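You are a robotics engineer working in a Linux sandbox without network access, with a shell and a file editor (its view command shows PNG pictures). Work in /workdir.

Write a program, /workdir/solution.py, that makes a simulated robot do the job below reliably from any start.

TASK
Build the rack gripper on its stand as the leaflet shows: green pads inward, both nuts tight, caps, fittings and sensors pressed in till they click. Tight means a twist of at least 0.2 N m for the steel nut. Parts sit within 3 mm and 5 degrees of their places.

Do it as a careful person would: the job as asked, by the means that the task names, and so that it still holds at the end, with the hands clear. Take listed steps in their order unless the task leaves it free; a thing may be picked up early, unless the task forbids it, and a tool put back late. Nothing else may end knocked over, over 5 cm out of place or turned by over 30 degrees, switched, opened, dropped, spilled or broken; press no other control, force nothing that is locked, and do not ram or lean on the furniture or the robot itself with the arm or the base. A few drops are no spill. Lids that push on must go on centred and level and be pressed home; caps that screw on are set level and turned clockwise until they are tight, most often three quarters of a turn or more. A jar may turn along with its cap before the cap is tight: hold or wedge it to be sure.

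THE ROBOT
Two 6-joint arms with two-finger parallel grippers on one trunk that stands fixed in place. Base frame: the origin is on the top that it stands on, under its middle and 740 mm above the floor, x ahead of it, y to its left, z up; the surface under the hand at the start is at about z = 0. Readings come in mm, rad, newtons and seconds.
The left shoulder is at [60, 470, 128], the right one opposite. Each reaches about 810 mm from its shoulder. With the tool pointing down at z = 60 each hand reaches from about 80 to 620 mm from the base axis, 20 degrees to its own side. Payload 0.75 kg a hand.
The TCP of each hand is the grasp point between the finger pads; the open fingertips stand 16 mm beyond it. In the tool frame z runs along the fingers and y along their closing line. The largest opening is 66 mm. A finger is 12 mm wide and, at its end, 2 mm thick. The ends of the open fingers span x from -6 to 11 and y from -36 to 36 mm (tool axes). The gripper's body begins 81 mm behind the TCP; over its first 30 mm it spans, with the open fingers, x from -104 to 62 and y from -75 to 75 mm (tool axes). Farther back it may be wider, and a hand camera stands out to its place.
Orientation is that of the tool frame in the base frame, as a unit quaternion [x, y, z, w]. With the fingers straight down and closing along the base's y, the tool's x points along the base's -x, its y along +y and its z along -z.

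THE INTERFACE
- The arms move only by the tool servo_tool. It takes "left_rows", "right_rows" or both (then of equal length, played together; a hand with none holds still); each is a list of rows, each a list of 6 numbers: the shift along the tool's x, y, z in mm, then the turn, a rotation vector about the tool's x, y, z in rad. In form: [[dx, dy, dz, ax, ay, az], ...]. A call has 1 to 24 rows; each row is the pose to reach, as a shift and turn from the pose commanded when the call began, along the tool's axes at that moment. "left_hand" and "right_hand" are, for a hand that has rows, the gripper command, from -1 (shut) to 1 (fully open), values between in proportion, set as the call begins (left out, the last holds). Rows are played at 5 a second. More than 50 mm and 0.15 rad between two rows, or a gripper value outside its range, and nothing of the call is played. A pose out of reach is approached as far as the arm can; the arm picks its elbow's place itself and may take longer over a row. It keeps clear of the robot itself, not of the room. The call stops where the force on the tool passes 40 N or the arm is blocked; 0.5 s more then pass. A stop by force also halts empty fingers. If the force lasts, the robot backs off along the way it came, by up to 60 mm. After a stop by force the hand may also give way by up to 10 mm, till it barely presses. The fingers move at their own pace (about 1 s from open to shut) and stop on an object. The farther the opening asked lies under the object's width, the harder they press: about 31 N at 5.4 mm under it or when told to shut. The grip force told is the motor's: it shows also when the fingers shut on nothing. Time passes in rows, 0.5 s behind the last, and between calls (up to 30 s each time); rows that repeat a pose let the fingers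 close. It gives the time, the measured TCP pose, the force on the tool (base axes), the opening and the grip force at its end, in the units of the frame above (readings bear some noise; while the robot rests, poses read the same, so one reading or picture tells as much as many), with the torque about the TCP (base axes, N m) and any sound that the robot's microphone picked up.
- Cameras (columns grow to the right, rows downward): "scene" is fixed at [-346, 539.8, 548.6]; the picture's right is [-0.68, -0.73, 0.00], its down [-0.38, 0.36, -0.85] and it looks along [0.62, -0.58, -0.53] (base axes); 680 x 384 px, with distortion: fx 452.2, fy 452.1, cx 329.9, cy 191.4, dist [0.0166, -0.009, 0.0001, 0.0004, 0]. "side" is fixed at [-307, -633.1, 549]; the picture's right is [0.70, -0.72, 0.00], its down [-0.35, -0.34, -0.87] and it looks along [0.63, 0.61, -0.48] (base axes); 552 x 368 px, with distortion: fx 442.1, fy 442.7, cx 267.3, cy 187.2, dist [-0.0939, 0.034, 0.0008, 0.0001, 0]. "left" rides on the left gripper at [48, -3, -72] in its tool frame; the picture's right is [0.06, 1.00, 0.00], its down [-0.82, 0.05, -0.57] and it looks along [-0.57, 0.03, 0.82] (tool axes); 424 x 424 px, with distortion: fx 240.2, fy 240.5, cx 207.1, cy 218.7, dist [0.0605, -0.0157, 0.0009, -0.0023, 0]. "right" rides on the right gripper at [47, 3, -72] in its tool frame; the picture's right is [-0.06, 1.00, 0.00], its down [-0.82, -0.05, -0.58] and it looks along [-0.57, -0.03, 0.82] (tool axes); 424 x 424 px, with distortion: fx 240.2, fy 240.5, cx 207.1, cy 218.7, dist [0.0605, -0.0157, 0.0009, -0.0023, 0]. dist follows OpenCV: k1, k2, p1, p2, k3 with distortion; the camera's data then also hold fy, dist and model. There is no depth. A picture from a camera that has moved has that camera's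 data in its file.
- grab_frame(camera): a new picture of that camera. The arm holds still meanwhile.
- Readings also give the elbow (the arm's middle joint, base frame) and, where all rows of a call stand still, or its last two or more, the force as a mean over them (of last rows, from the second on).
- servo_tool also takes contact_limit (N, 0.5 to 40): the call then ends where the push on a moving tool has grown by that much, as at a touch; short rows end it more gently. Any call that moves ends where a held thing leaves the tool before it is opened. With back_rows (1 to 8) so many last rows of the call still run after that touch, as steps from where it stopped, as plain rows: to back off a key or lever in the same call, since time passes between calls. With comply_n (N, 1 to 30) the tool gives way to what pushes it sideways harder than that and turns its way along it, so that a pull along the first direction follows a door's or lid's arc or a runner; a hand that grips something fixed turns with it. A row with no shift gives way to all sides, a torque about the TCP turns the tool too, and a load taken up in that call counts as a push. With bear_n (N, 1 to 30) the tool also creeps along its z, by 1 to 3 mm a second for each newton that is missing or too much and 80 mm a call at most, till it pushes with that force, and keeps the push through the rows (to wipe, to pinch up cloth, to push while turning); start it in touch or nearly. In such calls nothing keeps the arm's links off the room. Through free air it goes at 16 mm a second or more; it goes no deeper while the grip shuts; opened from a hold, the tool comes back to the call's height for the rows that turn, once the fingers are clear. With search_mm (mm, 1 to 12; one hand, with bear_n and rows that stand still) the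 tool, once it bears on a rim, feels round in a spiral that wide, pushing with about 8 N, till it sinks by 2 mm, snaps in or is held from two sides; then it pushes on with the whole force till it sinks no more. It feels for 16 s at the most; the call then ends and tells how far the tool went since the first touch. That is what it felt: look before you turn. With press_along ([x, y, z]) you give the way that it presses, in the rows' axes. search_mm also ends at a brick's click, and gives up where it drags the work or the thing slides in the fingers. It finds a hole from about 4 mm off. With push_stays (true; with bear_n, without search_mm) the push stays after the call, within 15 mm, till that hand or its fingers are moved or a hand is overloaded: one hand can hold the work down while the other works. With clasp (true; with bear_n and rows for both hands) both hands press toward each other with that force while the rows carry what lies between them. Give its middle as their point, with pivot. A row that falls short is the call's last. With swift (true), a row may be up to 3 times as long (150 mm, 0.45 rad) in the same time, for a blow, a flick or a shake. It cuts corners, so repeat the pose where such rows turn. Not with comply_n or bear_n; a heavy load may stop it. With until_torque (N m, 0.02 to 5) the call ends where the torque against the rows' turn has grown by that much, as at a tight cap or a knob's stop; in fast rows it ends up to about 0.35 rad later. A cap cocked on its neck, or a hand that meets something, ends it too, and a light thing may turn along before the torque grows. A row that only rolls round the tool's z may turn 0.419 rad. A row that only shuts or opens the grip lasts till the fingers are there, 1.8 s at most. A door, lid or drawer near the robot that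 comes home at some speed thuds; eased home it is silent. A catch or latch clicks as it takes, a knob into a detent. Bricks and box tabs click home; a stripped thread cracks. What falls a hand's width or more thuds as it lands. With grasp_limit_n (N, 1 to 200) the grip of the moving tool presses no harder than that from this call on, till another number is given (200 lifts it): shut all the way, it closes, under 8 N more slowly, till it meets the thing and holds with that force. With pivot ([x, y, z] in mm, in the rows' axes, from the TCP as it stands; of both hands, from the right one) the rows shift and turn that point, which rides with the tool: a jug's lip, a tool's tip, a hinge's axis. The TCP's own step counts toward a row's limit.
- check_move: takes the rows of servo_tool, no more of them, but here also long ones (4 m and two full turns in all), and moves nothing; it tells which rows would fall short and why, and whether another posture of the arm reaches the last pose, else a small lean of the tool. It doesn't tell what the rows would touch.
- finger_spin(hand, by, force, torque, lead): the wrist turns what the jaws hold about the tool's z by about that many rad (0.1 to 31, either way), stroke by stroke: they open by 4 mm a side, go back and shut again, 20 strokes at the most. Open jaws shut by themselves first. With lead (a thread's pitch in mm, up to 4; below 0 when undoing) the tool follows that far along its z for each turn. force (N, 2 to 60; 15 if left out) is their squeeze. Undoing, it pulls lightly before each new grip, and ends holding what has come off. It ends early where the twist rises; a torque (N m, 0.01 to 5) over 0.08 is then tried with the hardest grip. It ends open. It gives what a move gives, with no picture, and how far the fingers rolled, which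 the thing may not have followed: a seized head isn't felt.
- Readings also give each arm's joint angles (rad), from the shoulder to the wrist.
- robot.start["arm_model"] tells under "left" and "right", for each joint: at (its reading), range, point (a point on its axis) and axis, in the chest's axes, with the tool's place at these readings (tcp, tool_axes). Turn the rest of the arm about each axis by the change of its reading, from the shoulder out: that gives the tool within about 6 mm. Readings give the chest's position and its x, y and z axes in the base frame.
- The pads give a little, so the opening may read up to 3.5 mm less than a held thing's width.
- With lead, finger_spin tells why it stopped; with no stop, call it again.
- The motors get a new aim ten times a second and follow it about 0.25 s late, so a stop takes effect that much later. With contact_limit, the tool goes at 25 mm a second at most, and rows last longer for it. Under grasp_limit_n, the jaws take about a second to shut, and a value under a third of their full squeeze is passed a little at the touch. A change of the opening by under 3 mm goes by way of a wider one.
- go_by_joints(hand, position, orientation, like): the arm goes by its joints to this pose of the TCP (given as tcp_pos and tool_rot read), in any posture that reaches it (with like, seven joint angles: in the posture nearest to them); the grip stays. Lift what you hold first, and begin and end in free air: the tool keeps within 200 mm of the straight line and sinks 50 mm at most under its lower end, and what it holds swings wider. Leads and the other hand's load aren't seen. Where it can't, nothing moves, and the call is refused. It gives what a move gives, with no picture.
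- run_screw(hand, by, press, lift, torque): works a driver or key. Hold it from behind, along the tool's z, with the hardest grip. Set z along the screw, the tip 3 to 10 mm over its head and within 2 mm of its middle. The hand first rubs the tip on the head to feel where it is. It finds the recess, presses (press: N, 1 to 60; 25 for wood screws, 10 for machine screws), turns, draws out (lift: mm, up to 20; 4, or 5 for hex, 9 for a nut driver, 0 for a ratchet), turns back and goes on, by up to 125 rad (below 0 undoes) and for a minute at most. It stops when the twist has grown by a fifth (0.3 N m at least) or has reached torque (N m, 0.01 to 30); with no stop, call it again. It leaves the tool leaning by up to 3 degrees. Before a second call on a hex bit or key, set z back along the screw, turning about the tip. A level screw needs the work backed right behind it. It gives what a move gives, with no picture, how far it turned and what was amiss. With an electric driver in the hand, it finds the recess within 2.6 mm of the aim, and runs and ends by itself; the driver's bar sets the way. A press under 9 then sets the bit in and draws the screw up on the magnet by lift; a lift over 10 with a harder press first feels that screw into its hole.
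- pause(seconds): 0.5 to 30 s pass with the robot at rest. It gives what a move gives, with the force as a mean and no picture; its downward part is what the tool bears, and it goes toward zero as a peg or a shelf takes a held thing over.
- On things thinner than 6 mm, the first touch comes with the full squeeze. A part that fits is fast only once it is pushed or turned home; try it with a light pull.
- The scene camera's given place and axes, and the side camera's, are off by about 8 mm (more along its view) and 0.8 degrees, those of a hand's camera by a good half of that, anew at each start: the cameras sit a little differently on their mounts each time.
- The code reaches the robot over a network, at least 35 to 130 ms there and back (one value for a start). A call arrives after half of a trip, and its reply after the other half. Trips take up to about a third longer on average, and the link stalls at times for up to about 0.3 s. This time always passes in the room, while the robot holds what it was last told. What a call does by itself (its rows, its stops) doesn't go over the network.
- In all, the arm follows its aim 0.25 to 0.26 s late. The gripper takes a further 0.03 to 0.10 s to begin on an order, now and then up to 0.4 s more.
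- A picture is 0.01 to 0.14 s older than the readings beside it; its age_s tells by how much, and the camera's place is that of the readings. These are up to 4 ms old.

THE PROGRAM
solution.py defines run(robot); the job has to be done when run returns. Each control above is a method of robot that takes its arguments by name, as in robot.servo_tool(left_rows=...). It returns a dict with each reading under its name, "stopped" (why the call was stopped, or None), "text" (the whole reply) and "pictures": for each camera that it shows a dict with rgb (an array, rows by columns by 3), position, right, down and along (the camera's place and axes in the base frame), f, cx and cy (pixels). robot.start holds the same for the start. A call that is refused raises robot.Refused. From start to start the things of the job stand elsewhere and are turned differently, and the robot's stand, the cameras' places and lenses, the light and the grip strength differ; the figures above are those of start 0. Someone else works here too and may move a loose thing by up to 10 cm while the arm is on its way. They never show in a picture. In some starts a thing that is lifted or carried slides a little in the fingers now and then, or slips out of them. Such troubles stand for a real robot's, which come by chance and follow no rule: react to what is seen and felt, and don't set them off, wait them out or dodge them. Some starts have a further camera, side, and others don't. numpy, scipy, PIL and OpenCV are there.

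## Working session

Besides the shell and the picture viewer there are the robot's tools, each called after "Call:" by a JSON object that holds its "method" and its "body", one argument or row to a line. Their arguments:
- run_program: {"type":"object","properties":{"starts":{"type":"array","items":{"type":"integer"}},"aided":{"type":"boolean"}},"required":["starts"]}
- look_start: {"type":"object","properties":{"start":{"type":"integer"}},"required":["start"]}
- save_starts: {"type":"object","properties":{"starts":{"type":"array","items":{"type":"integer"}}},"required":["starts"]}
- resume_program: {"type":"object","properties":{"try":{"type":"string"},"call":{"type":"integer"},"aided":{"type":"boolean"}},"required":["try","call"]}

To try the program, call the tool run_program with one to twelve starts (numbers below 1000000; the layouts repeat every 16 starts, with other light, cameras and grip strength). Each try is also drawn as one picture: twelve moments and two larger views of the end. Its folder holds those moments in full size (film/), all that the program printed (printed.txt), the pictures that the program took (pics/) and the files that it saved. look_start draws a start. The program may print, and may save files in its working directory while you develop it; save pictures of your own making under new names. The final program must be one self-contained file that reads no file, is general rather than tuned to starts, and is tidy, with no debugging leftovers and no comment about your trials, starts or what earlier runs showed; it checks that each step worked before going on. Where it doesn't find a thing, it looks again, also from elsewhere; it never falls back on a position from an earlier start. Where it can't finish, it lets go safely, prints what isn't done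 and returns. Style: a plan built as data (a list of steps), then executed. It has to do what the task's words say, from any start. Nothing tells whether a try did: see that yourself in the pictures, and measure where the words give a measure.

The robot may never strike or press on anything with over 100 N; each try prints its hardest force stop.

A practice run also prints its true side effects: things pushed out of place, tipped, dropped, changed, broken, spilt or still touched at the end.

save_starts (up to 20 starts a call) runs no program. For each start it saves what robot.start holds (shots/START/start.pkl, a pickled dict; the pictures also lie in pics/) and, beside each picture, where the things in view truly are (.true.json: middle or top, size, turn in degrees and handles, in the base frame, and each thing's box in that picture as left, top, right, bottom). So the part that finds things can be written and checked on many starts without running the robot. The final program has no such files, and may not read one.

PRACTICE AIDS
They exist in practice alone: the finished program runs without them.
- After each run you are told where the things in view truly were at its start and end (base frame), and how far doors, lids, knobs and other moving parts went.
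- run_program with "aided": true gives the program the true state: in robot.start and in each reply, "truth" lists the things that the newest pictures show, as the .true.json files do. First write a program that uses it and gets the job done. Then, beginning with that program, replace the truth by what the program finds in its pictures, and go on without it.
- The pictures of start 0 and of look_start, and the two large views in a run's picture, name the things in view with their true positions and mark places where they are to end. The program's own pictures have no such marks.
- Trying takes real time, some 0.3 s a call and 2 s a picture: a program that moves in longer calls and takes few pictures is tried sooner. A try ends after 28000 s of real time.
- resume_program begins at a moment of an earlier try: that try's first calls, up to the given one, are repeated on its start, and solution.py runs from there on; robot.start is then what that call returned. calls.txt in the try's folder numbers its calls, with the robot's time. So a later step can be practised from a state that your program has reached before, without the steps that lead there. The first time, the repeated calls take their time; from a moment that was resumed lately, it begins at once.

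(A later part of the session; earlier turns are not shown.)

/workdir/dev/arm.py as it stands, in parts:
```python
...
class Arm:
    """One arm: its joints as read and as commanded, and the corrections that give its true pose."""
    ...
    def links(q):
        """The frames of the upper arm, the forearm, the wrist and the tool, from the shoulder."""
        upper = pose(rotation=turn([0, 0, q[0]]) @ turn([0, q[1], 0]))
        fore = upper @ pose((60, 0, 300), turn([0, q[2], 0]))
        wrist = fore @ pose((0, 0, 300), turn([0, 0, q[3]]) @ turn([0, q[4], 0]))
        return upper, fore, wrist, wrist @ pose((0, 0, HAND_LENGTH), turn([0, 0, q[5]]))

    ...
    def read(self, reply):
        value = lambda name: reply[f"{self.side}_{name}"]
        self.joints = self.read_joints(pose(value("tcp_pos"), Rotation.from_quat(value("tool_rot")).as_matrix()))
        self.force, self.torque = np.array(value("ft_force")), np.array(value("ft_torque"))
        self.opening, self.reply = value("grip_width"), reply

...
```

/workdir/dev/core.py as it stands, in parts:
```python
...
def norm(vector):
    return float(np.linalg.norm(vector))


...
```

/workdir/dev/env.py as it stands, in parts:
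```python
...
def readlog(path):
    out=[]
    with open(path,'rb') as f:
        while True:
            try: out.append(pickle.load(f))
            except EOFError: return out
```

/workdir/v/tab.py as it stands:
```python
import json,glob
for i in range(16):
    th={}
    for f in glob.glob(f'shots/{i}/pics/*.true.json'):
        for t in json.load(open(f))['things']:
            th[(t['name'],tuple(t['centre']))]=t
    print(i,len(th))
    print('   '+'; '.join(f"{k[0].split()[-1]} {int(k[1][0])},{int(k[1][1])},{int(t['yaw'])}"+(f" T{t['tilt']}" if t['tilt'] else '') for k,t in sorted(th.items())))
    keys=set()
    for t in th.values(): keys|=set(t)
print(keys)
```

```bash
cd /workdir/dev; cat room.py bench.py dbg.py x4.py env.py; cat x3.py
```

```text
# ---------------------------------------------------------------- room for the hands

MAST_FOOT = Shape([rod(106, 0, 52), rod(80, 52, 115)], step=50)
MAST = Shape([rod(44, 0, 480)], step=50)
ARM_FOOT = Shape([rod(250, 0, 22), rod(125, 22, 85), rod(100, 85, 190), box(-205, -60, -55, 55, 0, 65)], step=50)
LEAFLET = Shape([box(0, 3, -210, 210, 0, 297)], step=12)
LEAFLET_FOOT = Shape([box(0, 200, -210, 210, 0, 4), box(120, 160, -210, 210, 0, 190)], step=50)
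HOLDER = Shape([slab(136, 32, 0, 18)], step=4)
PAD = np.array([3.0, 0.0, 16.0])


def skin(low, high, step):
    """Points on the faces of a box."""
    axes = [np.linspace(a, b, int(np.ceil((b - a) / step)) + 1) for a, b in zip(low, high)]
    points = np.stack(np.meshgrid(*axes), -1).reshape(-1, 3)
    return points[((points == low) | (points == high)).any(1)]


def finger_skin():
    levels = np.array([[16.3, -2, 10, 2.2], [10, -5, 11, 4.5], [-2, -8, 14, 9.5], [-40, -21, 24, 19], [-52, -25, 29, 19], [-81, -25, 29, 19]])
    rings = []
    for z in np.r_[16.3:-10:-3.5, -14:-82:-7]:
        x0, x1, thick = (np.interp(-z, -levels[:, 0], levels[:, k]) for k in (1, 2, 3))
        inner = np.interp(-z, (-16, 50), (0, 5.5))
        rings.append(skin((x0, inner, z), (x1, max(thick, inner), z), 5 if z > -10 else 10))
    return np.concatenate(rings)


FINGER_SKIN = finger_skin()
PALM_SKIN = np.concatenate([skin((-30, -75, -112), (30, 75, -81), 14), skin((-104, -28, -135), (-30, 28, -81), 14),
                            skin((30, -20, -100), (62, 20, -62), 11), skin((-36, -36, -235), (36, 36, -112), 24)])


def hand_skin(opening):
    return np.concatenate(both_fingers(FINGER_SKIN, opening) + [PALM_SKIN])


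def raised(frame, height):
    return pose((0, 0, height)) @ frame


def clearance(points, bodies, enough=30.0):
    """The least distance of the points from the bodies, each a shape and its frame."""
    for shape, frame in bodies:
        local = carry(inverse(frame), points)
        near = local[((local > shape.low - enough) & (local < shape.high + enough)).all(1)]
        if len(near):
            enough = min(enough, shape.gap(near).min())
    return enough


def swept(points, height):
    return np.concatenate([points + (0, 0, z) for z in np.linspace(0, height, int(height // 16) + 2)])


# ---------------------------------------------------------------- the bench

class Part:
    """A part of the job: resting somewhere as a landmark, or held in a hand."""

    def __init__(self, kind, frame):
        self.kind, self.rest, self.seat = kind, Landmark(frame), None
        self.in_hand = self.in_hand_doubt = None


class Bench:
    """What is known of the table: the arms, the stand, the parts and whatever is in the way."""

    def __init__(self, robot):
        self.robot = robot
        self.arms = [Arm(robot, side) for side in ("left", "right")]
        self.calibration = Calibration(self.arms)
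        self.stand, self.parts = None, []
        self.fixtures = [(MAST_FOOT, pose()), (MAST, pose((5, 0, 110), about("y", -19.8)))]
        self.fixtures += [(ARM_FOOT, upright(*arm.shoulder[:2])) for arm in self.arms]

    def bodies(self, without=None):
        resting = [(part.kind.shape, part.rest.frame) for part in self.parts if part.rest and part is not without]
        return self.fixtures + ([(STAND, self.stand.frame)] if self.stand else []) + resting

    def set_stand(self, frame):
        self.stand = Landmark(frame)
        self.fixtures += [(LEAFLET, frame @ upright(0, -175, 0, -90) @ pose(rotation=about("y", 30))), (HOLDER, frame @ upright(-205, -55))]

    def shoot(self, arm):
        shot = Shot(arm, arm.picture())
        if arm.load is None and sum(owner is arm for owner, _ in self.calibration.mount_sightings) < 3:
            self.calibration.add_fingers(shot)
        return shot

    def screens(self, shot, without):
        """The bodies that may hide others in a picture, with their frames in the camera."""
        back = inverse(shot.camera)
        near = [(shape, back @ frame, 0.6) for shape, frame in self.bodies()
                if frame is not without.frame and norm(frame[:2, 3] - without.frame[:2, 3]) < 130]
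        held = shot.arm.load
        return near + ([(held.kind.shape, inverse(shot.arm.mount) @ held.in_hand, 1.2)] if held else [])

    def sight(self, shot, shape, landmark, least=0.42, coarse=None):
        """Matches a landmark where it is expected, and learns from that if it is there."""
        match = shot.locate(shape, *self.calibration.expect(shot, landmark), self.screens(shot, landmark), coarse)
        if match.score < least or match.count < 25:
            return None
        self.calibration.add(shot, landmark, match)
        self.calibration.solve()
        return match

    def route(self, arm, goal):
        """Joint angles to pass on the way to a tool frame, the lowest way that keeps clear of everything."""
        start, bodies = arm.tool(), self.bodies()
        points = hand_skin(arm.opening)[::2]
        if arm.load:
            points = np.r_[points, carry(arm.load.in_hand, arm.load.kind.coarse.points)]
        best = (-1.0, None)
        for lift in (0, 25, 50, 80, 120, 160, 200):
            for detour in (False, True):
                level = max(start[2, 3], goal[2, 3]) + lift
                corners = [arm.solve(arm.drawn_in(raised(frame, level - frame[2, 3]))) for frame in (start, goal)]
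                if detour:
                    middle = arm.tool(np.mean(corners, 0))
                    middle[:2, 3] += 0.4 * ((250, 0.6 * arm.shoulder[1]) - middle[:2, 3])
                    corners.insert(1, arm.solve(arm.drawn_in(raised(middle, level - middle[2, 3]))))
                path = np.concatenate([np.linspace(a, b, int(np.abs(a - b).max() / 0.05) + 2) for a, b in zip(corners, corners[1:])])
                cloud = np.concatenate([carry(arm.tool(q), points) for q in path])
                room = min(clearance(cloud, bodies), cloud[:, 2].min())
                best = max(best, (room, corners), key=lambda way: way[0])
                if room > 18:
                    return corners
        return best[1]

    def travel(self, arm, goal, opening=None):
        for other in self.arms:
            if other is not arm and not other.parked:
                self.park(other)
        self.move(arm, goal, opening)

    def move(self, arm, goal, opening=None):
        corners, end = self.route(arm, goal), arm.solve(goal)
        last = next((q for q in corners[::-1] + [arm.joints] if np.abs(end - q).max() > 0.01), end)
        rows = arm.rows(corners + [end + np.sign(end - last) * FRICTION_LAG])
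        arm.parked = False
        if not arm.play(rows + rows[-1:], opening):
            raise Trouble(f"the {arm.side} arm was stopped on its way")

    def park(self, arm):
        outward = np.sign(arm.shoulder[1])
        self.move(arm, pose((250, 400 * outward, 270), tool_down(-20 * outward)))
        arm.parked = True


import pickle, time
np.set_printoptions(precision=2, suppress=True, linewidth=170)
LOG = []
def note(tag, arm=None, **kw):
    e = dict(tag=tag, **kw)
    if arm is not None: e.update(side=arm.side, q=arm.joints.copy(), aim=arm.aim.copy(), F=arm.force, M=arm.torque, opening=arm.opening, time=arm.reply['time'], text=arm.reply['text'], truth=arm.reply.get('truth'))
    with open('log.pkl', 'ab') as f: pickle.dump(e, f)
class Counted:
    def __init__(s, robot): s.r = robot; s.n = 0; s.start = robot.start; s.Refused = robot.Refused; s.last = robot.start
    def __getattr__(s, name):
        f = getattr(s.r, name)
        def call(**kw):
            s.n += 1; rep = f(**kw)
            if 'time' in rep: s.last = rep
            return rep
        return call
NAMES = {'wrist plate': 'PLATE', 'gripper housing': 'HOUSING', 'brass pinion': 'PINION', 'gripper cover': 'COVER', 'toothed jaw': 'JAW', 'gripper finger': 'FINGER', 'steel nut': 'NUT', 'finger cap': 'CAP', 'air fitting': 'FITTING', 'jaw sensor': 'SENSOR'}
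def consts(): return {k: v for k, v in globals().items() if k.isupper() and isinstance(v, (Kind, Shape))}
def checkpoint(bench, name):
    table = {id(v): k for k, v in consts().items()}
    class P(pickle.Pickler):
        def persistent_id(s, o):
            if isinstance(o, Counted): return ('robot',)
            if isinstance(o, type) and o.__name__ in globals() and globals()[o.__name__] is o: return ('name', o.__name__)
            if id(o) in table: return ('name', table[id(o)])
    with open(f'cp_{name}.pkl', 'wb') as f: P(f).dump((bench.robot.n, bench))
    print('checkpoint', name, 'call', bench.robot.n, 'time', bench.robot.last['time'])
def restore(robot, path):
    class U(pickle.Unpickler):
        def persistent_load(s, p): return robot if p[0] == 'robot' else globals()[p[1]]
    n, bench = U(open(path, 'rb')).load(); robot.n = n
    return bench
_play = Arm.play
def play(self, rows, opening=None, **o):
    q0, a0 = self.joints.copy(), self.aim.copy(); ok = _play(self, rows, opening, **o)
    note('play', self, q0=q0, aim0=a0, rows=np.array(rows), options={k: v for k, v in o.items() if 'rows' not in k}, ok=ok)
    return ok
Arm.play = play
def tail(reply): return ' | '.join(l for l in reply['text'].split('\n') if not l.startswith(('left', 'right', 'chest', 'time', 'truth')) or 'reach' in l)[:400]
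LOOKOUTS = {"left": ((280, 80, 280, 0, 0), (390, 170, 260, -125, 0), (280, 230, 280, -80, 10), (260, 60, 170, 10, 0), (330, 140, 160, -100, 0), (400, 60, 170, -175, -10)),
            "right": ((290, -70, 280, 0, 0), (380, -130, 260, 120, 0), (250, -150, 280, 70, 10), (250, -20, 170, 30, 10), (330, -70, 160, 100, 0), (380, -30, 170, 160, -10))}
def find_stand(shot):
    back = inverse(shot.camera)
    starts = sorted((shot.slide(STAND, back @ upright(x, y, 0, yaw), 28) for x in range(220, 441, 55) for y in range(-110, 131, 60) for yaw in (82, 86, 90, 94, 98)), key=lambda s: -s[0])
    return max((shot.match(STAND, s[1], spread(15, 4), reaches=(8, 4, 2, 2)) for s in starts[:4]), key=lambda m: m.score * min(m.count, 200))
def run(robot):
    robot = Counted(robot); b = Bench(robot)
    for t in robot.start['truth']['things'] if isinstance(robot.start['truth'], dict) else robot.start['truth']:
        p = Part(globals()[NAMES[t['name']]], upright(*t['centre'][:2], 0, t['yaw'])); p.rest.prior = spread((6, 6, .2), (.05, .05, 2)); b.parts.append(p)
    print(len(b.parts))
    for a in b.arms:
        for x, y, z, yaw, lean in LOOKOUTS[a.side]:
            b.travel(a, a.drawn_in(pose((x, y, z), tool_down(yaw, lean)))); sh = b.shoot(a)
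            if b.stand is None:
                W = sh.camera @ find_stand(sh).frame; b.set_stand(upright(W[0, 3], W[1, 3], 0, yaw_of(W)))
            m = b.sight(sh, STAND, b.stand); b.calibration.solve()
        print(a.side, np.degrees(a.offsets), b.stand.frame[:3, 3])
    checkpoint(b, 'cal')
    L, R = b.arms
    b.park(R); b.move(L, pose((300, 170, 230), tool_down(0)))
    for P, yaw, lean in (((300, -60, 330), 90, 45), ((300, -40, 260), 90, 60)):
        b.move(R, pose(P, tool_down(yaw, lean))); 
        for ly in (0, -90, -150):
            b.move(L, pose((300, 170, 230), tool_down(ly))); pic = R.picture(); note('hand', R, pic=pic, other=L.tool(), C=R.tool() @ R.mount)
    b.park(R)
    rng = np.random.default_rng(0)
    for k in range(10):
        T = b.stand.frame @ pose((rng.uniform(-40, 70), rng.uniform(-40, 40), 125), tool_down(rng.choice([180, -90, -120]), rng.choice([0, 15])))
        if not L.reaches(T): continue
        b.travel(L, raised(T, 25)); n = robot.n; r = L.settle(T, within=(.5, 1, .5), tries=8); n = robot.n - n
        sh = b.shoot(L); G, cov = b.calibration.expect(sh, b.stand); m = sh.locate(STAND, G, cov + np.linalg.inv(spread(1.5, .4)), b.screens(sh, b.stand))
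        print(n, np.array(r), 'seen', round(m.score, 2), carry(b.stand.frame @ inverse(m.frame) @ inverse(L.mount), (0, 0, 16)) - carry(L.tool(), (0, 0, 16)))
        if k % 3 == 0:
            T = L.read_pose(L.aim); t = robot.last['time']; q = L.joints.copy()
            L.read(robot.go_by_joints(hand='left', position=T[:3, 3].tolist(), orientation=Rotation.from_matrix(T[:3, :3]).as_quat().tolist())); note('gbj', L)
            print('   gbj', robot.last['time'] - t, (L.joints - q) * 1000, (L.joints - L.aim) * 1000, tail(L.reply))
import os, pickle, time, json, glob, sys
os.environ.setdefault('OPENBLAS_NUM_THREADS','1')
for _f in ('core','shape','view','parts','arm','calib','room','bench'): exec(open(f'/workdir/dev/{_f}.py').read())
np.set_printoptions(precision=2,suppress=True,linewidth=170)
def campose(p):
    R=np.array([p['right'],p['down'],p['along']],float).T; u,s,vt=np.linalg.svd(R); return pose(p['position'],u@vt)
def roughmask(v,side,g=8):
    m=np.zeros(v.free.shape,np.uint8)
    a={'left':[[(128,165),(132,200),(30,424),(0,424),(0,200)],[(283,172),(279,206),(360,424),(424,424),(424,216)]],
       'right':[[(120,160),(125,192),(25,424),(0,424),(0,198)],[(290,152),(286,194),(375,424),(424,424),(424,200)]]}[side]
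    for q in a: cv2.fillPoly(m,[np.array(q)],1)
    v.free&=cv2.dilate(m,np.ones((2*g+1,2*g+1),np.uint8))==0
def draw(v,items,sc=2,flip=True):
    a=cv2.resize(np.clip(v.rgb,0,255).astype(np.uint8)[:,:,::-1],None,fx=sc,fy=sc,interpolation=cv2.INTER_CUBIC)
    for k,it in enumerate(items):
        _,uv,n=v.edges(*it)
        for u in uv: cv2.circle(a,tuple(np.round((u+0.5)*sc-0.5).astype(int)),1 if sc>=2 else 0,[(0,255,0),(255,0,255),(0,255,255),(0,0,255),(255,255,0)][k%5],-1)
    return np.ascontiguousarray(a[::-1,::-1]) if flip else a
def grid(ims,out,cols=3,labels=None):
    H=max(a.shape[0] for a in ims);W=max(a.shape[1] for a in ims); rows=(len(ims)+cols-1)//cols
    M=np.zeros((H*rows,W*cols,3),np.uint8)
    for i,a in enumerate(ims):
        a=np.ascontiguousarray(a)
        if labels is not None: cv2.putText(a,str(labels[i]),(3,14),0,0.5,(0,255,255),1)
        M[i//cols*H:i//cols*H+a.shape[0],i%cols*W:i%cols*W+a.shape[1]]=a
    cv2.imwrite(out,M)
def readlog(path):
    out=[]
    with open(path,'rb') as f:
        while True:
            try: out.append(pickle.load(f))
            except EOFError: return out
PARK = {"left": pose((230, 420, 290), tool_down(-20)), "right": pose((230, -420, 290), tool_down(20))}
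LOOKOUTS = {"left": ((280, 80, 280, 0, 0), (420, 200, 280, 0, 0), (390, 170, 260, -125, 0), (130, 190, 290, -160, 0), (280, 230, 280, -80, 10), (150, 210, 290, 0, 0), (290, 330, 290, 20, 0)),
            "right": ((290, -70, 280, 0, 0), (400, -200, 290, 0, 0), (470, -370, 290, 0, 10), (380, -130, 260, 120, 0), (110, -180, 290, 170, 0), (250, -150, 280, 70, 10), (170, -220, 290, 0, 0), (280, -370, 290, 0, 0))}
def run(robot):
    arms = {s: Arm(robot, s) for s in ('left', 'right')}
    note('start', start=robot.start)
    a = arms['right']; a.play(a.rows([a.solve(PARK['right'])]))
    for side, a in arms.items():
        for x, y, z, yaw, lean in LOOKOUTS[side]:
            T = pose((x, y, z), tool_down(yaw, lean)); q = a.solve(T)
            ok = a.play(a.rows([q]) + [q]); pic = a.picture(); note('survey', a, pic=pic)
            if not ok or not a.reaches(T): print('not ok', side, x, y, q, a.reply['text'][-300:])
        a.play(a.rows([a.solve(PARK[side])]))
    for cam in ('scene', 'side'):
        if cam in robot.start['pictures']: note(cam, pic=robot.grab_frame(camera=cam)['pictures'][cam])
    print(a.reply['time'])
```

```bash
cd /workdir; ls; ls runs; ls start0/pics; python3 v/tab.py | head -60; cat shots/0/pics/000_scene.true.json | head -c 2500
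```

```text
__pycache__
dev
pics
runs
shots
solution.py
start0
v
002_start1
003_start0
004_start0
005_start0
006_start0
006_start16
006_start32
007_start0
007_start1
007_start10
007_start11
007_start2
007_start3
007_start4
007_start5
007_start6
007_start7
007_start8
007_start9
008_start0
000_left.json
000_left.png
000_right.json
000_right.png
000_scene.json
000_scene.png
000_side.json
000_side.png
0 16
   fitting 118,107,63; fitting 310,-267,-112; pinion 415,123,45; cap 127,-114,-100; cap 443,17,-137; cover 449,315,-9; finger 286,-163,125; finger 413,-223,84; housing 148,258,-8; sensor 136,-38,119; sensor 398,-329,-81; nut 182,-135,-54; nut 263,-384,-147; jaw 52,-212,-155; jaw 527,-286,154; plate 326,291,90
1 16
   fitting 387,-281,0; fitting 430,54,41; pinion 539,-247,172; cap 428,-284,-141; cap 458,0,82; cover 389,223,-45; finger 105,-277,-139; finger 445,-158,89; housing 140,273,130; sensor 303,-414,-31; sensor 415,-94,58; nut 98,-40,60; nut 437,-428,15; jaw 176,41,-73; jaw 230,-183,-104; plate 302,368,-97
2 16
   fitting 426,-146,148; fitting 483,-258,-172; pinion 294,-299,29; cap 71,-173,54; cap 214,-402,59; cover 147,150,168; finger 421,-94,146; finger 504,-366,45; housing 339,365,-94; sensor 344,-305,145; sensor 384,-357,-100; nut 347,-429,-141; nut 619,-238,83; jaw 198,-138,82; jaw 280,-170,-74; plate 474,345,-64
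3 16
   fitting 230,-236,152; fitting 487,-181,-8; pinion 80,-139,50; cap 254,31,-148; cap 296,121,-91; cover 422,343,-73; finger 344,-486,-3; finger 455,-349,-163; housing 273,263,56; sensor 307,-381,99; sensor 508,6,27; nut 160,-336,-165; nut 384,-362,124; jaw 218,-92,-58; jaw 324,-217,-105; plate 452,205,47
4 16
   fitting 395,199,-30; fitting 553,-346,-30; pinion 421,-182,99; cap 184,-9,-97; cap 413,-288,-3; cover 311,202,-146; finger 425,-19,93; finger 449,-354,1; housing 108,278,70; sensor 411,-129,-173; sensor 481,-297,-114; nut 137,-348,136; nut 273,-437,45; jaw 170,-214,27; jaw 296,-249,-94; plate 431,164,-92
5 16
   fitting 181,43,-50; fitting 290,-120,-34; pinion 165,-51,-13; cap 234,-111,95; cap 256,-316,-123; cover 420,228,-134; finger 377,-386,94; finger 542,-176,-73; housing 259,330,-78; sensor 306,-255,-12; sensor 411,-240,-11; nut 146,-288,109; nut 620,-187,-159; jaw 110,-76,90; jaw 488,-334,147; plate 438,96,-94
6 16
   fitting 67,39,-126; fitting 363,22,-160; pinion 166,9,96; cap 368,-53,-115; cap 406,-195,123; cover 289,364,-80; finger 229,-387,89; finger 234,-267,86; housing 37,307,98; sensor 453,-253,19; sensor 568,-257,83; nut 123,-229,98; nut 134,-344,87; jaw 231,-146,-99; jaw 336,-311,90; plate 374,110,91
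7 16
   fitting 396,-393,176; fitting 495,-36,-79; pinion 270,-156,-77; cap 261,-218,-9; cap 676,-279,55; cover 398,318,174; finger 343,-179,-94; finger 458,-431,-101; housing 233,186,91; sensor 139,-208,87; sensor 477,-129,71; nut 299,-278,-49; nut 506,-342,-73; jaw 263,-391,111; jaw 570,-263,159; plate 378,239,-170
8 16
   fitting 116,-213,-28; fitting 477,61,61; pinion 337,-251,167; cap 516,66,-155; cap 672,-326,-60; cover 490,299,-9; finger 168,-112,-169; finger 511,-489,167; housing 169,254,-35; sensor 529,-300,-93; sensor 605,-319,46; nut 168,-330,-57; nut 267,-233,8; jaw 180,27,90; jaw 395,-456,39; plate 405,176,-119
9 16
   fitting 412,86,175; fitting 436,-103,157; pinion 311,-101,108; cap 200,-282,-26; cap 276,186,94; cover 392,368,92; finger 190,-84,113; finger 407,-360,71; housing 122,249,-46; sensor 365,-291,-11; sensor 428,-203,23; nut 162,-380,-152; nut 267,-116,50; jaw 107,-221,38; jaw 233,-372,104; plate 359,252,-77
10 16
   fitting 98,-140,-3; fitting 414,-199,6; pinion 481,-213,26; cap 366,10,95; cap 459,-310,133; cover 272,391,148; finger 135,-203,-102; finger 233,-150,9; housing 35,160,152; sensor 314,-275,144; sensor 358,110,-69; nut 43,-281,-1; nut 456,-264,-43; jaw -13,-99,169; jaw 320,-416,-172; plate 230,243,137
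11 16
   fitting 118,-239,-129; fitting 430,-79,-107; pinion 174,-52,23; cap 201,165,14; cap 285,-145,-60; cover 419,343,44; finger 421,-15,21; finger 431,127,0; housing 200,293,-171; sensor 271,-221,-153; sensor 408,-327,172; nut 207,-327,125; nut 214,2,-96; jaw 492,-382,-44; jaw 592,-264,158; plate 430,229,-133
12 16
   fitting 353,-211,136; fitting 456,102,123; pinion 601,-342,166; cap 248,-76,-138; cap 310,-154,155; cover 446,160,5; finger 277,-341,91; finger 483,-320,-87; housing 152,208,126; sensor 278,-117,70; sensor 481,-16,-148; nut 307,-413,156; nut 512,-152,72; jaw 78,-286,47; jaw 210,-219,49; plate 345,173,-81
13 16
   fitting 264,-108,112; fitting 478,-17,103; pinion 302,-321,-62; cap 405,-432,106; cap 422,-311,22; cover 475,-30,-82; finger 488,-334,-136; finger 520,-262,151; housing 280,212,144; sensor 177,-150,17; sensor 518,-440,161; nut 133,-308,-53; nut 220,-304,-78; jaw 286,-230,75; jaw 313,-464,156; plate 353,353,177
14 16
   fitting 273,-151,-158; fitting 338,-390,-179; pinion 113,-58,169; cap 402,-55,54; cap 527,-249,-176; cover 365,421,134; finger 367,-297,48; finger 430,-177,68; housing 156,287,33; sensor 408,-363,22; sensor 483,-204,155; nut 46,-330,-7; nut 444,-261,-10; jaw 44,-120,-81; jaw 256,-240,-38; plate 415,220,23
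15 16
   fitting 87,-334,139; fitting 536,-301,2; pinion 174,-260,-48; cap 470,-103,66; cap 594,-352,109; cover 399,156,-161; finger 452,-340,29; finger 617,-394,178; housing 165,300,-171; sensor 258,-334,-16; sensor 307,149,-155; nut 236,-176,-86; nut 396,-406,-2; jaw 49,-125,76; jaw 340,-197,-97; plate 123,31,79
{'foot_top_z', 'name', 'box', 'tilt', 'centre', 'size', 'yaw'}
{"time_s": 0.0, "things": [{"name": "wrist plate", "centre": [326.0, 291.0, 5.0], "size": [84.0, 50.0, 10.0], "yaw": 90.0, "tilt": 0, "foot_top_z": [0.0, 10.0], "box": [147, 237, 202, 274]}, {"name": "gripper housing", "centre": [148.0, 258.0, 9.0], "size": [180.0, 110.0, 18.0], "yaw": -8.0, "tilt": 0, "foot_top_z": [0.0, 18.0], "box": [194, 253, 300, 347]}, {"name": "brass pinion", "centre": [415.0, 123.0, 11.0], "size": [14.0, 14.0, 21.0], "yaw": 45.0, "tilt": 0, "foot_top_z": [0.0, 21.0], "box": [222, 195, 231, 205]}, {"name": "gripper cover", "centre": [449.0, 315.0, 4.0], "size": [92.0, 52.0, 8.0], "yaw": -9.0, "tilt": 0, "foot_top_z": [0.0, 8.0], "box": [126, 215, 155, 249]}, {"name": "toothed jaw", "centre": [52.0, -212.0, 21.0], "size": [117.0, 37.0, 41.0], "yaw": -155.0, "tilt": 0, "foot_top_z": [0.0, 41.0], "box": [441, 199, 485, 222]}, {"name": "gripper finger", "centre": [413.0, -223.0, 40.0], "size": [41.0, 24.0, 79.0], "yaw": 84.0, "tilt": 0, "foot_top_z": [0.0, 79.0], "box": [331, 126, 348, 158]}, {"name": "toothed jaw", "centre": [527.0, -286.0, 21.0], "size": [117.0, 37.0, 41.0], "yaw": 154.0, "tilt": 0, "foot_top_z": [0.0, 41.0], "box": [324, 124, 340, 144]}, {"name": "gripper finger", "centre": [286.0, -163.0, 40.0], "size": [41.0, 24.0, 79.0], "yaw": 125.0, "tilt": 0, "foot_top_z": [0.0, 79.0], "box": [353, 151, 365, 185]}, {"name": "steel nut", "centre": [263.0, -384.0, 8.0], "size":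 [27.0, 27.0, 16.0], "yaw": -147.0, "tilt": 0, "foot_top_z": [0.0, 16.0], "box": [418, 147, 428, 156]}, {"name": "finger cap", "centre": [443.0, 17.0, 8.0], "size": [16.0, 16.0, 16.0], "yaw": -137.0, "tilt": 0, "foot_top_z": [0.0, 16.0], "box": [255, 175, 262, 184]}, {"name": "air fitting", "centre": [118.0, 107.0, 14.0], "size": [17.0, 17.0, 28.0], "yaw": 63.0, "tilt": 0, "foot_top_z": [0.0, 28.0], "box": [320, 251, 329, 266]}, {"name": "jaw sensor", "centre": [136.0, -38.0, 20.0], "size": [17.0, 17.0, 40.0], "yaw": 119.0, "tilt": 0, "foot_top_z": [0.0, 40.0], "box": [366, 210, 375, 229]}, {"name": "steel nut", "centre": [182.0, -135.0, 8.0], "size": [27.0, 27.0, 16.0], "yaw": -54.0, "tilt": 0, "foot_top_z": [0.0, 16.0], "box": [379, 192, 391, 204]}, {"name": "finger cap", "centre": [127.0, -114.0, 8.0], "size": [16.0, 16.0, 16.0], "yaw": -100.0, "tilt": 0, "foot_top_z": [0.0, 16.0], "box": [394, 208, 402, 218]}, {"name": "air fitting", "centre": [310.0, -267.0, 14.0], "size": [17.0, 17.0, 28.0], "yaw": -112.0, "tilt": 0, "foot_top_z": [0.0, 28.0], "box": 
```

View /workdir/start0/pics/000_scene.png

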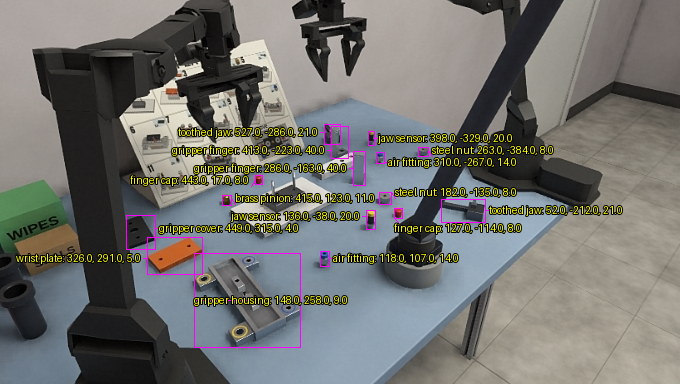

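```bash
cd /workdir/dev; cat > t3.py <<'E'
exec(open('env.py').read())
L=[e for e in readlog('../runs/008_start0/log.pkl') if e['tag']=='play']
for e in L[:75]:
    up,fo,wr,to=Arm.links(e['q'])
    print(e['side'][0],len(e['rows']),'daim',np.round((e['aim']-e['aim0'])*1e3).astype(int),'dq',np.round((e['q']-e['q0'])*1e3).astype(int),'lag',np.round((e['q']-e['aim'])*1e3).astype(int),'r',int(norm(fo[:2,3])),int(norm(wr[:2,3])),int(norm(to[:2,3])),'F',e['F'])
E
python3 t3.py
```

```text
r 8 daim [-556 -842  893    6  -74 -905] dq [-573 -842  889   16  -69 -917] lag [-16   0  -4  10   5 -12] r 97 198 200 F [7.9 3.7 6.6]
l 5 daim [-171  174 -462   -7  287 -173] dq [-172  173 -467    0  289 -175] lag [-1 -2 -5  6  2 -3] r 165 450 449 F [ -8.8  16.5 -12.1]
l 17 daim [ 319  -62  132   11  -95 2511] dq [ 321  -33  128    0  -91 2513] lag [ 0 25 -6 -5  2 -1] r 156 449 447 F [ 14.5 -14.3   9.1]
l 8 daim [ -29 -530  615 -110 -231 -822] dq [ -25 -558  637 -105 -236 -809] lag [ 5 11 -3 -1  2 11] r 2 294 324 F [ 8.7 -6.5  7.6]
l 15 daim [ -346   552  -346   102   -63 -1912] dq [ -356   564  -350   108   -53 -1922] lag [ -2  27 -11   3   8   2] r 162 461 460 F [  8.8 -15.7   3.8]
l 16 daim [ 231  -79  187   10  -82 2151] dq [ 230  -87  185    5  -83 2149] lag [-5 18 -9  0  5 -2] r 138 434 430 F [  7.6 -11.3   2.7]
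l 11 daim [ -55  339 -573  148  139 1276] dq [ -52  307 -549  145  134 1270] lag [ 1 -6  4 -2  0 -8] r 216 515 533 F [-13.2  17.9  -7.4]
l 23 daim [  576 -1118  1000  -158   181 -2145] dq [  587 -1122  1016  -168   175 -2116] lag [ 10   5  -5 -13   2  20] r 96 198 202 F [ 6.5 -3.5  8. ]
r 10 daim [  702   966 -1140   -10   196  1055] dq [  717   959 -1140   -20   196  1066] lag [-1 -8 -5  0  5 -1] r 181 462 461 F [ -9.6 -17.1 -11.1]
r 17 daim [ -213   -31    88   -55   -83 -2332] dq [ -209     0    88   -57   -83 -2327] lag [ 3 24 -4 -2  4  3] r 181 470 468 F [14.2 16.5  9.3]
r 8 daim [ 212 -491  622   34 -301 1087] dq [ 206 -504  629   33 -304 1081] lag [-3 19 -9 -4  7 -2] r 42 339 372 F [ 7.  10.7  6.4]
r 9 daim [ 202  427 -209 -160 -181  911] dq [ 210  427 -192 -164 -189  914] lag [ 3 24  4 -6 -2 -3] r 165 464 490 F [ 4.9 16.4  3.5]
r 11 daim [ -247   107  -117   122   167 -1488] dq [ -244    70  -109   125   166 -1480] lag [  3 -12   8  -2  -1   3] r 183 483 482 F [ -8.5 -11.9  -3.6]
r 9 daim [   33   249  -448  -181   160 -1043] dq [   32   251  -454  -179   164 -1040] lag [  1  -1 -10  -1   9   4] r 240 536 543 F [-11.3 -19.8  -6.9]
r 22 daim [ -660 -1223  1195   181    47  1824] dq [ -681 -1236  1230   196    26  1801] lag [-19   0   0  12   0 -23] r 95 199 201 F [6.8 4.6 6.3]
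l 8 daim [-553  592 -443    0 -144 -884] dq [-562  572 -444   15 -140 -904] lag [  1 -16  -5   2   6   0] r 75 375 381 F [ 2.8 -1.4  6.4]
r 13 daim [ 498  543 -509  546 -600 -821] dq [ 515  529 -502  525 -593 -790] lag [ -1 -14   7  -8   7   8] r 64 360 473 F [-6.7 -9.2 -6.6]
l 2 daim [0 0 0 0 0 0] dq [-2  1  6  1 -2 -2] lag [ -1 -14   0   3   3  -2] r 76 375 381 F [1.2 0.1 4.6]
l 13 daim [   0    0    0    0    0 1571] dq [   0   17  -12   -2    3 1572] lag [ -1   3 -12   1   7  -1] r 81 380 384 F [ 3.8 -6.1  6.6]
l 9 daim [   0    0    0    0    0 1047] dq [   3    1    5   -2   -4 1049] lag [ 2  3 -7 -1  3  1] r 81 381 384 F [ 5.2 -7.3  6.1]
r 5 daim [ -22  -15  404  498 -387 -522] dq [ -26  -22  408  506 -387 -534] lag [ -1 -12  -4  -1   7  -4] r 60 352 489 F [1.4 1.4 5.1]
l 20 daim [    0     0     0     0     0 -2618] dq [   -2    -1     3     1    -3 -2611] lag [-1  2 -3  0  0  8] r 81 380 384 F [ 5.4 -8.7  5.5]
l 13 daim [   0    0    0    0    0 1571] dq [   0    0   -3    0    1 1564] lag [-1  2 -6  1  1  2] r 81 380 384 F [ 4.5 -7.3  6. ]
l 9 daim [   0    0    0    0    0 1047] dq [   0    1    2    0   -1 1046] lag [-1  3 -4  1  0  1] r 81 381 384 F [ 1.2 -4.   2.3]
r 14 daim [ -476  -529   105 -1053   996  1343] dq [ -497  -520   107 -1037   989  1318] lag [-21   4  -4  13  -4 -25] r 94 200 201 F [6.7 3.4 4.8]
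l 11 daim [  -58   375  -279     0   -96 -1102] dq [  -54   388  -290     5   -84 -1103] lag [  3  16 -16   5  12   0] r 186 486 487 F [  8.2 -10.6   4.6]
l 2 daim [ -6  36  67   0 -77  10] dq [ -5  14  67  -3 -78   6] lag [  3  -6 -16   3  12  -4] r 190 487 487 F [ 2.1 -3.7  6. ]
l 1 daim [  0 -26   0  10   0   0] dq [ 0 -1 11  6 -9  7] lag [ 3 19 -5 -1  2  4] r 190 486 487 F [  9.  -12.2   3.5]
l 1 daim [  0   0   0 -10   9 -10] dq [ -1  -1   2   1   3 -10] lag [ 2 18 -3 10 -3  4] r 190 486 486 F [  8.1 -10.4   0.7]
l 1 daim [  0   0 -13   0   0   0] dq [ 0  0 -2 -7  5  1] lag [ 2 18  8  3  2  5] r 190 486 485 F [-2.   3.8 -5.4]
l 1 daim [ 0  0  0  0 -9  0] dq [-1  0 -2 -1 -4  0] lag [ 1 18  6  2  7  5] r 189 486 486 F [-0.2  1.2 -3.7]
l 1 daim [ 0  0  0 10  0  0] dq [ 0 -1  1  9 -5 -4] lag [ 1 17  7  1  2  0] r 189 486 487 F [ 2.4 -3.3 -2. ]
l 1 daim [  0   0   0 -10   9  10] dq [ 0  1 -2 -7  4  6] lag [ 1 18  5  5 -3 -3] r 189 486 487 F [-0.6  2.3 -4.7]
l 1 daim [0 0 0 0 0 0] dq [0 0 0 0 1 0] lag [ 1 17  4  5 -2 -4] r 189 486 487 F [-0.4  2.7 -5. ]
l 13 daim [ -237    77  -141   255   -11 -1842] dq [ -235    65  -131   246    -4 -1838] lag [ 2  5 14 -4  5 -1] r 204 504 521 F [-5.2 16.7 -2.8]
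l 1 daim [  0 -17  81   4 -75 -19] dq [ -1   1  56   7 -68 -22] lag [  0  23 -11  -1  12  -3] r 205 502 522 F [ 3.4 -9.6  4.9]
l 1 daim [  6   0   0 -10   0  10] dq [  3  -2  12  -7 -14  13] lag [-3 22  0  2 -2  0] r 204 501 522 F [  3.2 -10.    4. ]
l 1 daim [  0   0 -13  10   9 -10] dq [ 1  1 -4  0  9 -1] lag [-2 22 10 -8 -1  9] r 204 501 521 F [-3.8 10.3 -4.4]
l 1 daim [ 0  0  0  0 -9  0] dq [ 0  0 -8  4  1 -3] lag [-2 22  1 -4  9  5] r 204 502 522 F [-4.9 13.8 -4.8]
l 1 daim [ 0  0 13  0  0  0] dq [ -1  -1  18   2 -15  -5] lag [-3 21  6 -3 -6  0] r 204 501 521 F [  4.2 -11.    3.1]
l 1 daim [  0   0 -13 -10   9  10] dq [ 1  1 -8 -2 14  4] lag [-2 22 11  5 -1 -6] r 204 501 520 F [-4.6 12.3 -4.6]
l 1 daim [ 0  0  0  0 -9  0] dq [ 0  0 -4 -6  0  6] lag [-1 22  7 -1  8  0] r 204 502 521 F [-4.  10.8 -2.4]
l 1 daim [  0   0   0  10   0 -10] dq [ 0 -1  1  5 -3 -3] lag [-1 21  8 -6  5  7] r 204 501 522 F [-4.4 12.7 -5.2]
l 3 daim [  68 -219  276   -3  -60   65] dq [  65 -193  258    0  -56   54] lag [ -5  47 -10  -1   8  -7] r 157 451 470 F [  6.6 -15.6   2. ]
l 2 daim [  0  18  58   6 -74 -30] dq [  3  -2  66   5 -79 -20] lag [-2 27 -1 -2  2  2] r 156 446 468 F [  5.7 -11.6   2.7]
l 1 daim [  0   0 -13 -10   9  10] dq [ 1 -1 -1 -8  6  6] lag [-1 26 11  0 -1 -2] r 156 446 467 F [-3.7  6.8 -6.1]
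l 1 daim [  0   0   0  10  -9 -10] dq [ 0  0 -3  7 -2 -3] lag [-2 26  8 -3  6  6] r 156 446 468 F [-1.2  0.4 -2.1]
l 1 daim [  0   0   0 -10   0   0] dq [ 0 -1  0 -1 -1 -2] lag [-2 26  8  6  5  4] r 156 446 469 F [-0.5  0.6 -2.1]
l 1 daim [0 0 0 0 0 0] dq [ 0 -1  1 -1 -2 -2] lag [-1 25  9  6  3  2] r 156 446 469 F [ 0.5 -1.5 -2. ]
l 1 daim [ 0  0  0  0  0 10] dq [ 0  0  0 -2 -4  0] lag [-2 25  9  4  0 -8] r 156 445 469 F [ 2.1 -5.3 -0.2]
l 1 daim [0 0 0 0 9 0] dq [0 0 0 0 0 0] lag [-2 24  9  4 -9 -8] r 156 445 469 F [ 4.1 -7.   0.7]
l 1 daim [0 0 0 0 0 0] dq [ 0 -1  1  0 -1  0] lag [ -1  24  10   4 -10  -8] r 155 445 469 F [  4.6 -10.4   1. ]
l 6 daim [ 129  -55  -15 -252  186  729] dq [ 126  -40  -27 -253  190  733] lag [-5 38  0  4 -8 -6] r 145 439 434 F [  7.3 -13.2   0.5]
l 2 daim [  0  18  59   0 -86   0] dq [  2   0  54  -2 -73   0] lag [-3 21 -5  1  5 -6] r 145 435 435 F [ 4.3 -7.1  3.3]
l 1 daim [ 0  0  0 10  0  0] dq [ 2  0  2  1 -3  2] lag [-1 21 -3 -8  2 -4] r 145 435 435 F [ 2.4 -5.   0.9]
l 1 daim [ -6   0 -13   0   9   0] dq [-2  1 -3  5  6  3] lag [ 3 22  7 -3 -1 -1] r 145 436 434 F [-4.9  8.9 -5.2]
l 1 daim [  0   0   0   0  -9 -10] dq [-1 -2  3  1 -7 -9] lag [ 2 20 10 -2  0  0] r 144 435 435 F [-0.4  1.6 -1.3]
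l 1 daim [  0   0   0 -10   9  10] dq [-1  2 -3 -2 10  5] lag [ 2 21  7  6  1 -5] r 145 436 434 F [-3.   6.7 -4.1]
l 1 daim [ 0  0  0  0 -9  0] dq [-1 -1  0 -5 -6  6] lag [ 1 20  7  1  4  1] r 145 435 435 F [ 0.6 -0.1 -0.2]
l 1 daim [  6   0   0  10   0 -10] dq [ 1  1  0  9 -4 -5] lag [-4 21  7 -1  0  5] r 145 435 436 F [ 1.5 -2.9  0.3]
l 1 daim [  0   0   0 -10   9   0] dq [ 3  0 -1 -1  5 -5] lag [-1 21  6  8 -4  1] r 145 435 435 F [-0.5  1.7 -2.3]
l 4 daim [  56  -27  -10  126 -197   30] dq [  59   -7  -17  108 -188   34] lag [ 1 41 -1 -9  6  4] r 143 435 478 F [  8.7 -14.1   2.2]
l 2 daim [ -6  20  57   5 -76 -20] dq [ -3   0  55   9 -75 -15] lag [ 4 21 -3 -5  7  9] r 143 431 477 F [ 5.8 -7.8  3.2]
l 1 daim [  0   0 -13   0   0   0] dq [-1  0  1  2 -2 -2] lag [ 3 21 11 -3  5  7] r 143 431 478 F [-0.4  3.5 -2.6]
l 1 daim [0 0 0 0 0 0] dq [ 0  0 -1  0  1  0] lag [ 3 21 10 -3  6  7] r 143 431 478 F [-1.4  2.5 -1.8]
l 1 daim [0 0 0 0 0 0] dq [ 1 -1  0 -3  1  2] lag [ 3 20 10 -7  7  9] r 143 431 477 F [-0.8  2.3 -2. ]
l 1 daim [0 0 0 0 0 0] dq [-1 -1  1  2 -1 -1] lag [ 3 20 10 -5  5  8] r 142 431 478 F [-1.3  1.9 -1. ]
l 1 daim [0 0 0 0 0 0] dq [ 0  1 -1  0  1  0] lag [ 3 20  9 -5  6  8] r 142 431 478 F [ 0.1  1.9 -1.8]
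l 1 daim [0 0 0 0 0 0] dq [ 0  0 -1  0  0  0] lag [ 2 20  8 -5  7  8] r 143 431 478 F [-0.8  1.5 -1.9]
l 1 daim [0 0 0 0 0 0] dq [-1  0  0  2 -2 -2] lag [ 2 21  9 -3  5  6] r 143 431 478 F [-0.4  0.4 -1.4]
l 9 daim [-102  106 -205 -272  149 1039] dq [-105   83 -189 -262  139 1024] lag [ 1 -2 25  4 -8 -7] r 165 460 501 F [-8.7 13.5 -4.5]
l 2 daim [  6  16  73  -5 -84  12] dq [  4  20  49  -9 -74  22] lag [-2  2  2  0  2  4] r 170 461 503 F [-0.2 -2.   4.1]
l 1 daim [  0 -26 -13  10   9 -10] dq [ -1   2   1   7   2 -10] lag [-3 29 16 -3 -5  3] r 170 461 503 F [-1.8  2.5 -4.9]
l 1 daim [0 0 0 0 0 0] dq [ 0 -1  0  0  1 -2] lag [-2 29 16 -3 -4  2] r 170 461 502 F [-1.6  2.2 -5.7]
l 1 daim [ 0  0  0  0  0 10] dq [-1  1 -2  4  1  6] lag [-3 29 13  1 -3 -2] r 170 461 503 F [ 1.4 -1.1 -2.9]
```

```bash
cd /workdir/dev; cat > t4.py <<'E'
exec(open('env.py').read())
import re
L=[e for e in readlog('../runs/008_start0/log.pkl') if e['tag']=='play']
print(L[30]['text'])
for e in L[27:45]:
    s=e['side']; m=re.search(s+r'_joint angles: \[(.*?)\]',e['text']); j=np.array(eval(m.group(1)))
    print(np.round(j*1e3).astype(int), np.round(e['q']*1e3,1), re.search(s+r'_tcp_pos: \[(.*?)\]',e['text']).group(1))
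S=readlog('../runs/007_start0/log.pkl')[0]['start']
print({k:v for k,v in S.items() if k.startswith('left')})
print({k:v for k,v in S['pictures']['left'].items() if k!='rgb'})
E
python3 t4.py
```

```text
time: 86.0
left_tcp_pos: [331.3, 65.8, 124.9]
left_tool_rot: [0.722, 0.692, 0.0, 0.0]
left_ft_force: [-0.2, 1.2, -3.7]
left_ft_torque: [0.31, 0.14, -0.04]
left_grip_width: 66.0
left_grasp_force: 0.1
left_joint angles: [0.979, 0.475, 0.0, 1.241, 0.0, 1.428, -0.634]
left_elbow: [166.0, 312.0, 368.1]
right_tcp_pos: [251.6, -411.5, 272.9]
right_tool_rot: [-0.177, 0.984, -0.029, 0.006]
right_ft_force: [4.5, 2.5, 2.6]
right_ft_torque: [0.04, -0.16, 0.03]
right_grip_width: 66.0
right_grasp_force: 0.1
right_joint angles: [0.354, -0.513, 0.0, 1.904, -0.061, 1.749, -0.014]
right_elbow: [-29.9, -503.1, 418.9]
left joints allow a turn about the tool's z of: [2.443, -3.665]
chest position: [-0.1, -0.1, 127.9]
chest axes: [[1.0, 0.0, 0.0], [0.0, 1.0, 0.0], [0.0, 0.0, 1.0]]
[ 979  475    0 1244   -7 1422 -642] [-978.1  473.3 1245.3    6.3 1422.   642.6] 333.1, 66.7, 123.7
[ 979  475    0 1244   -7 1426 -634] [-979.2  472.8 1246.9    7.6 1425.3  632.9] 332.3, 67.4, 123.5
[ 979  475    0 1243   -2 1431 -634] [-979.1  472.8 1244.7    0.9 1430.3  634. ] 331.0, 67.1, 124.1
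[ 979  475    0 1241    0 1428 -634] [-979.7  472.4 1242.8    0.  1426.5  633.6] 331.3, 65.8, 124.9
[ 979  473    0 1241   -9 1424 -632] [-979.8  471.4 1244.     9.  1421.7  629.3] 333.1, 66.2, 125.0
[ 981  473    0 1241   -3 1428 -637] [-980.   472.1 1241.9    2.3 1426.   635.7] 331.7, 65.7, 125.3
[ 981  473    0 1239   -3 1428 -637] [-980.2  471.7 1241.5    2.3 1426.8  635.5] 331.6, 65.7, 125.6
[1216  538    0 1108 -248 1424 1203] [-1216.1   536.3  1110.    248.6  1423.1 -1203.7] 285.8, 0.3, 139.4
[1218  538    0 1166 -257 1354 1225] [-1217.2   537.5  1165.5   255.3  1355.  -1225.4] 286.3, -0.8, 122.6
[1215  538    0 1173 -248 1344 1211] [-1214.6   535.9  1177.2   248.1  1341.2 -1212.3] 286.1, -0.7, 119.6
[1213  538    0 1173 -248 1351 1213] [-1213.3   536.5  1173.6   247.8  1350.7 -1213.5] 286.4, 0.6, 120.3
[1213  538    0 1164 -251 1353 1216] [-1213.3   536.4  1165.4   251.5  1351.6 -1217. ] 287.7, -0.8, 123.1
[1213  538    0 1180 -251 1339 1220] [-1213.9   535.7  1183.3   253.2  1336.9 -1221.9] 287.1, 0.3, 118.1
[1213  538    0 1173 -251 1351 1218] [-1212.9   536.5  1174.9   250.9  1350.9 -1217.8] 287.0, 1.2, 120.0
[1213  538    0 1169 -244 1351 1211] [-1212.8   536.6  1171.4   245.1  1351.4 -1212.1] 286.3, 0.2, 120.8
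[1213  538    0 1168 -250 1351 1215] [-1212.7   535.2  1172.1   250.5  1348.4 -1215.3] 287.4, 0.1, 121.6
[1148  344    0 1429 -251 1292 1164] [-1148.1   342.4  1430.6   251.5  1291.3 -1164.1] 295.5, 63.0, 136.9
[1145  342    0 1496 -255 1213 1183] [-1145.3   340.3  1496.8   256.8  1212.  -1184.4] 295.7, 65.0, 118.8
{'left_tcp_pos': [322.5, 146.9, 216.1], 'left_tool_rot': [0.0, 1.0, 0.005, -0.003], 'left_ft_force': [0.1, -0.6, -0.1], 'left_ft_torque': [-0.03, 0.02, 0.04], 'left_grip_width': 66.0, 'left_grasp_force': 0.0, 'left_joint angles': [0.888, 0.204, 0.0, 1.346, 0.0, 1.606, 0.887], 'left_elbow': [135.1, 378.0, 410.0]}
{'position': array([276.2, 141.7, 288.2]), 'right': array([-0.06,  1.  ,  0.01]), 'down': array([0.82, 0.04, 0.57]), 'along': array([ 0.57,  0.04, -0.82]), 'f': 240.2, 'cx': 207.1, 'cy': 218.7, 'fy': 240.5, 'dist': array([ 0.06, -0.02,  0.  , -0.  ,  0.  ]), 'model': 'radial', 'age_s': 0.05}
```

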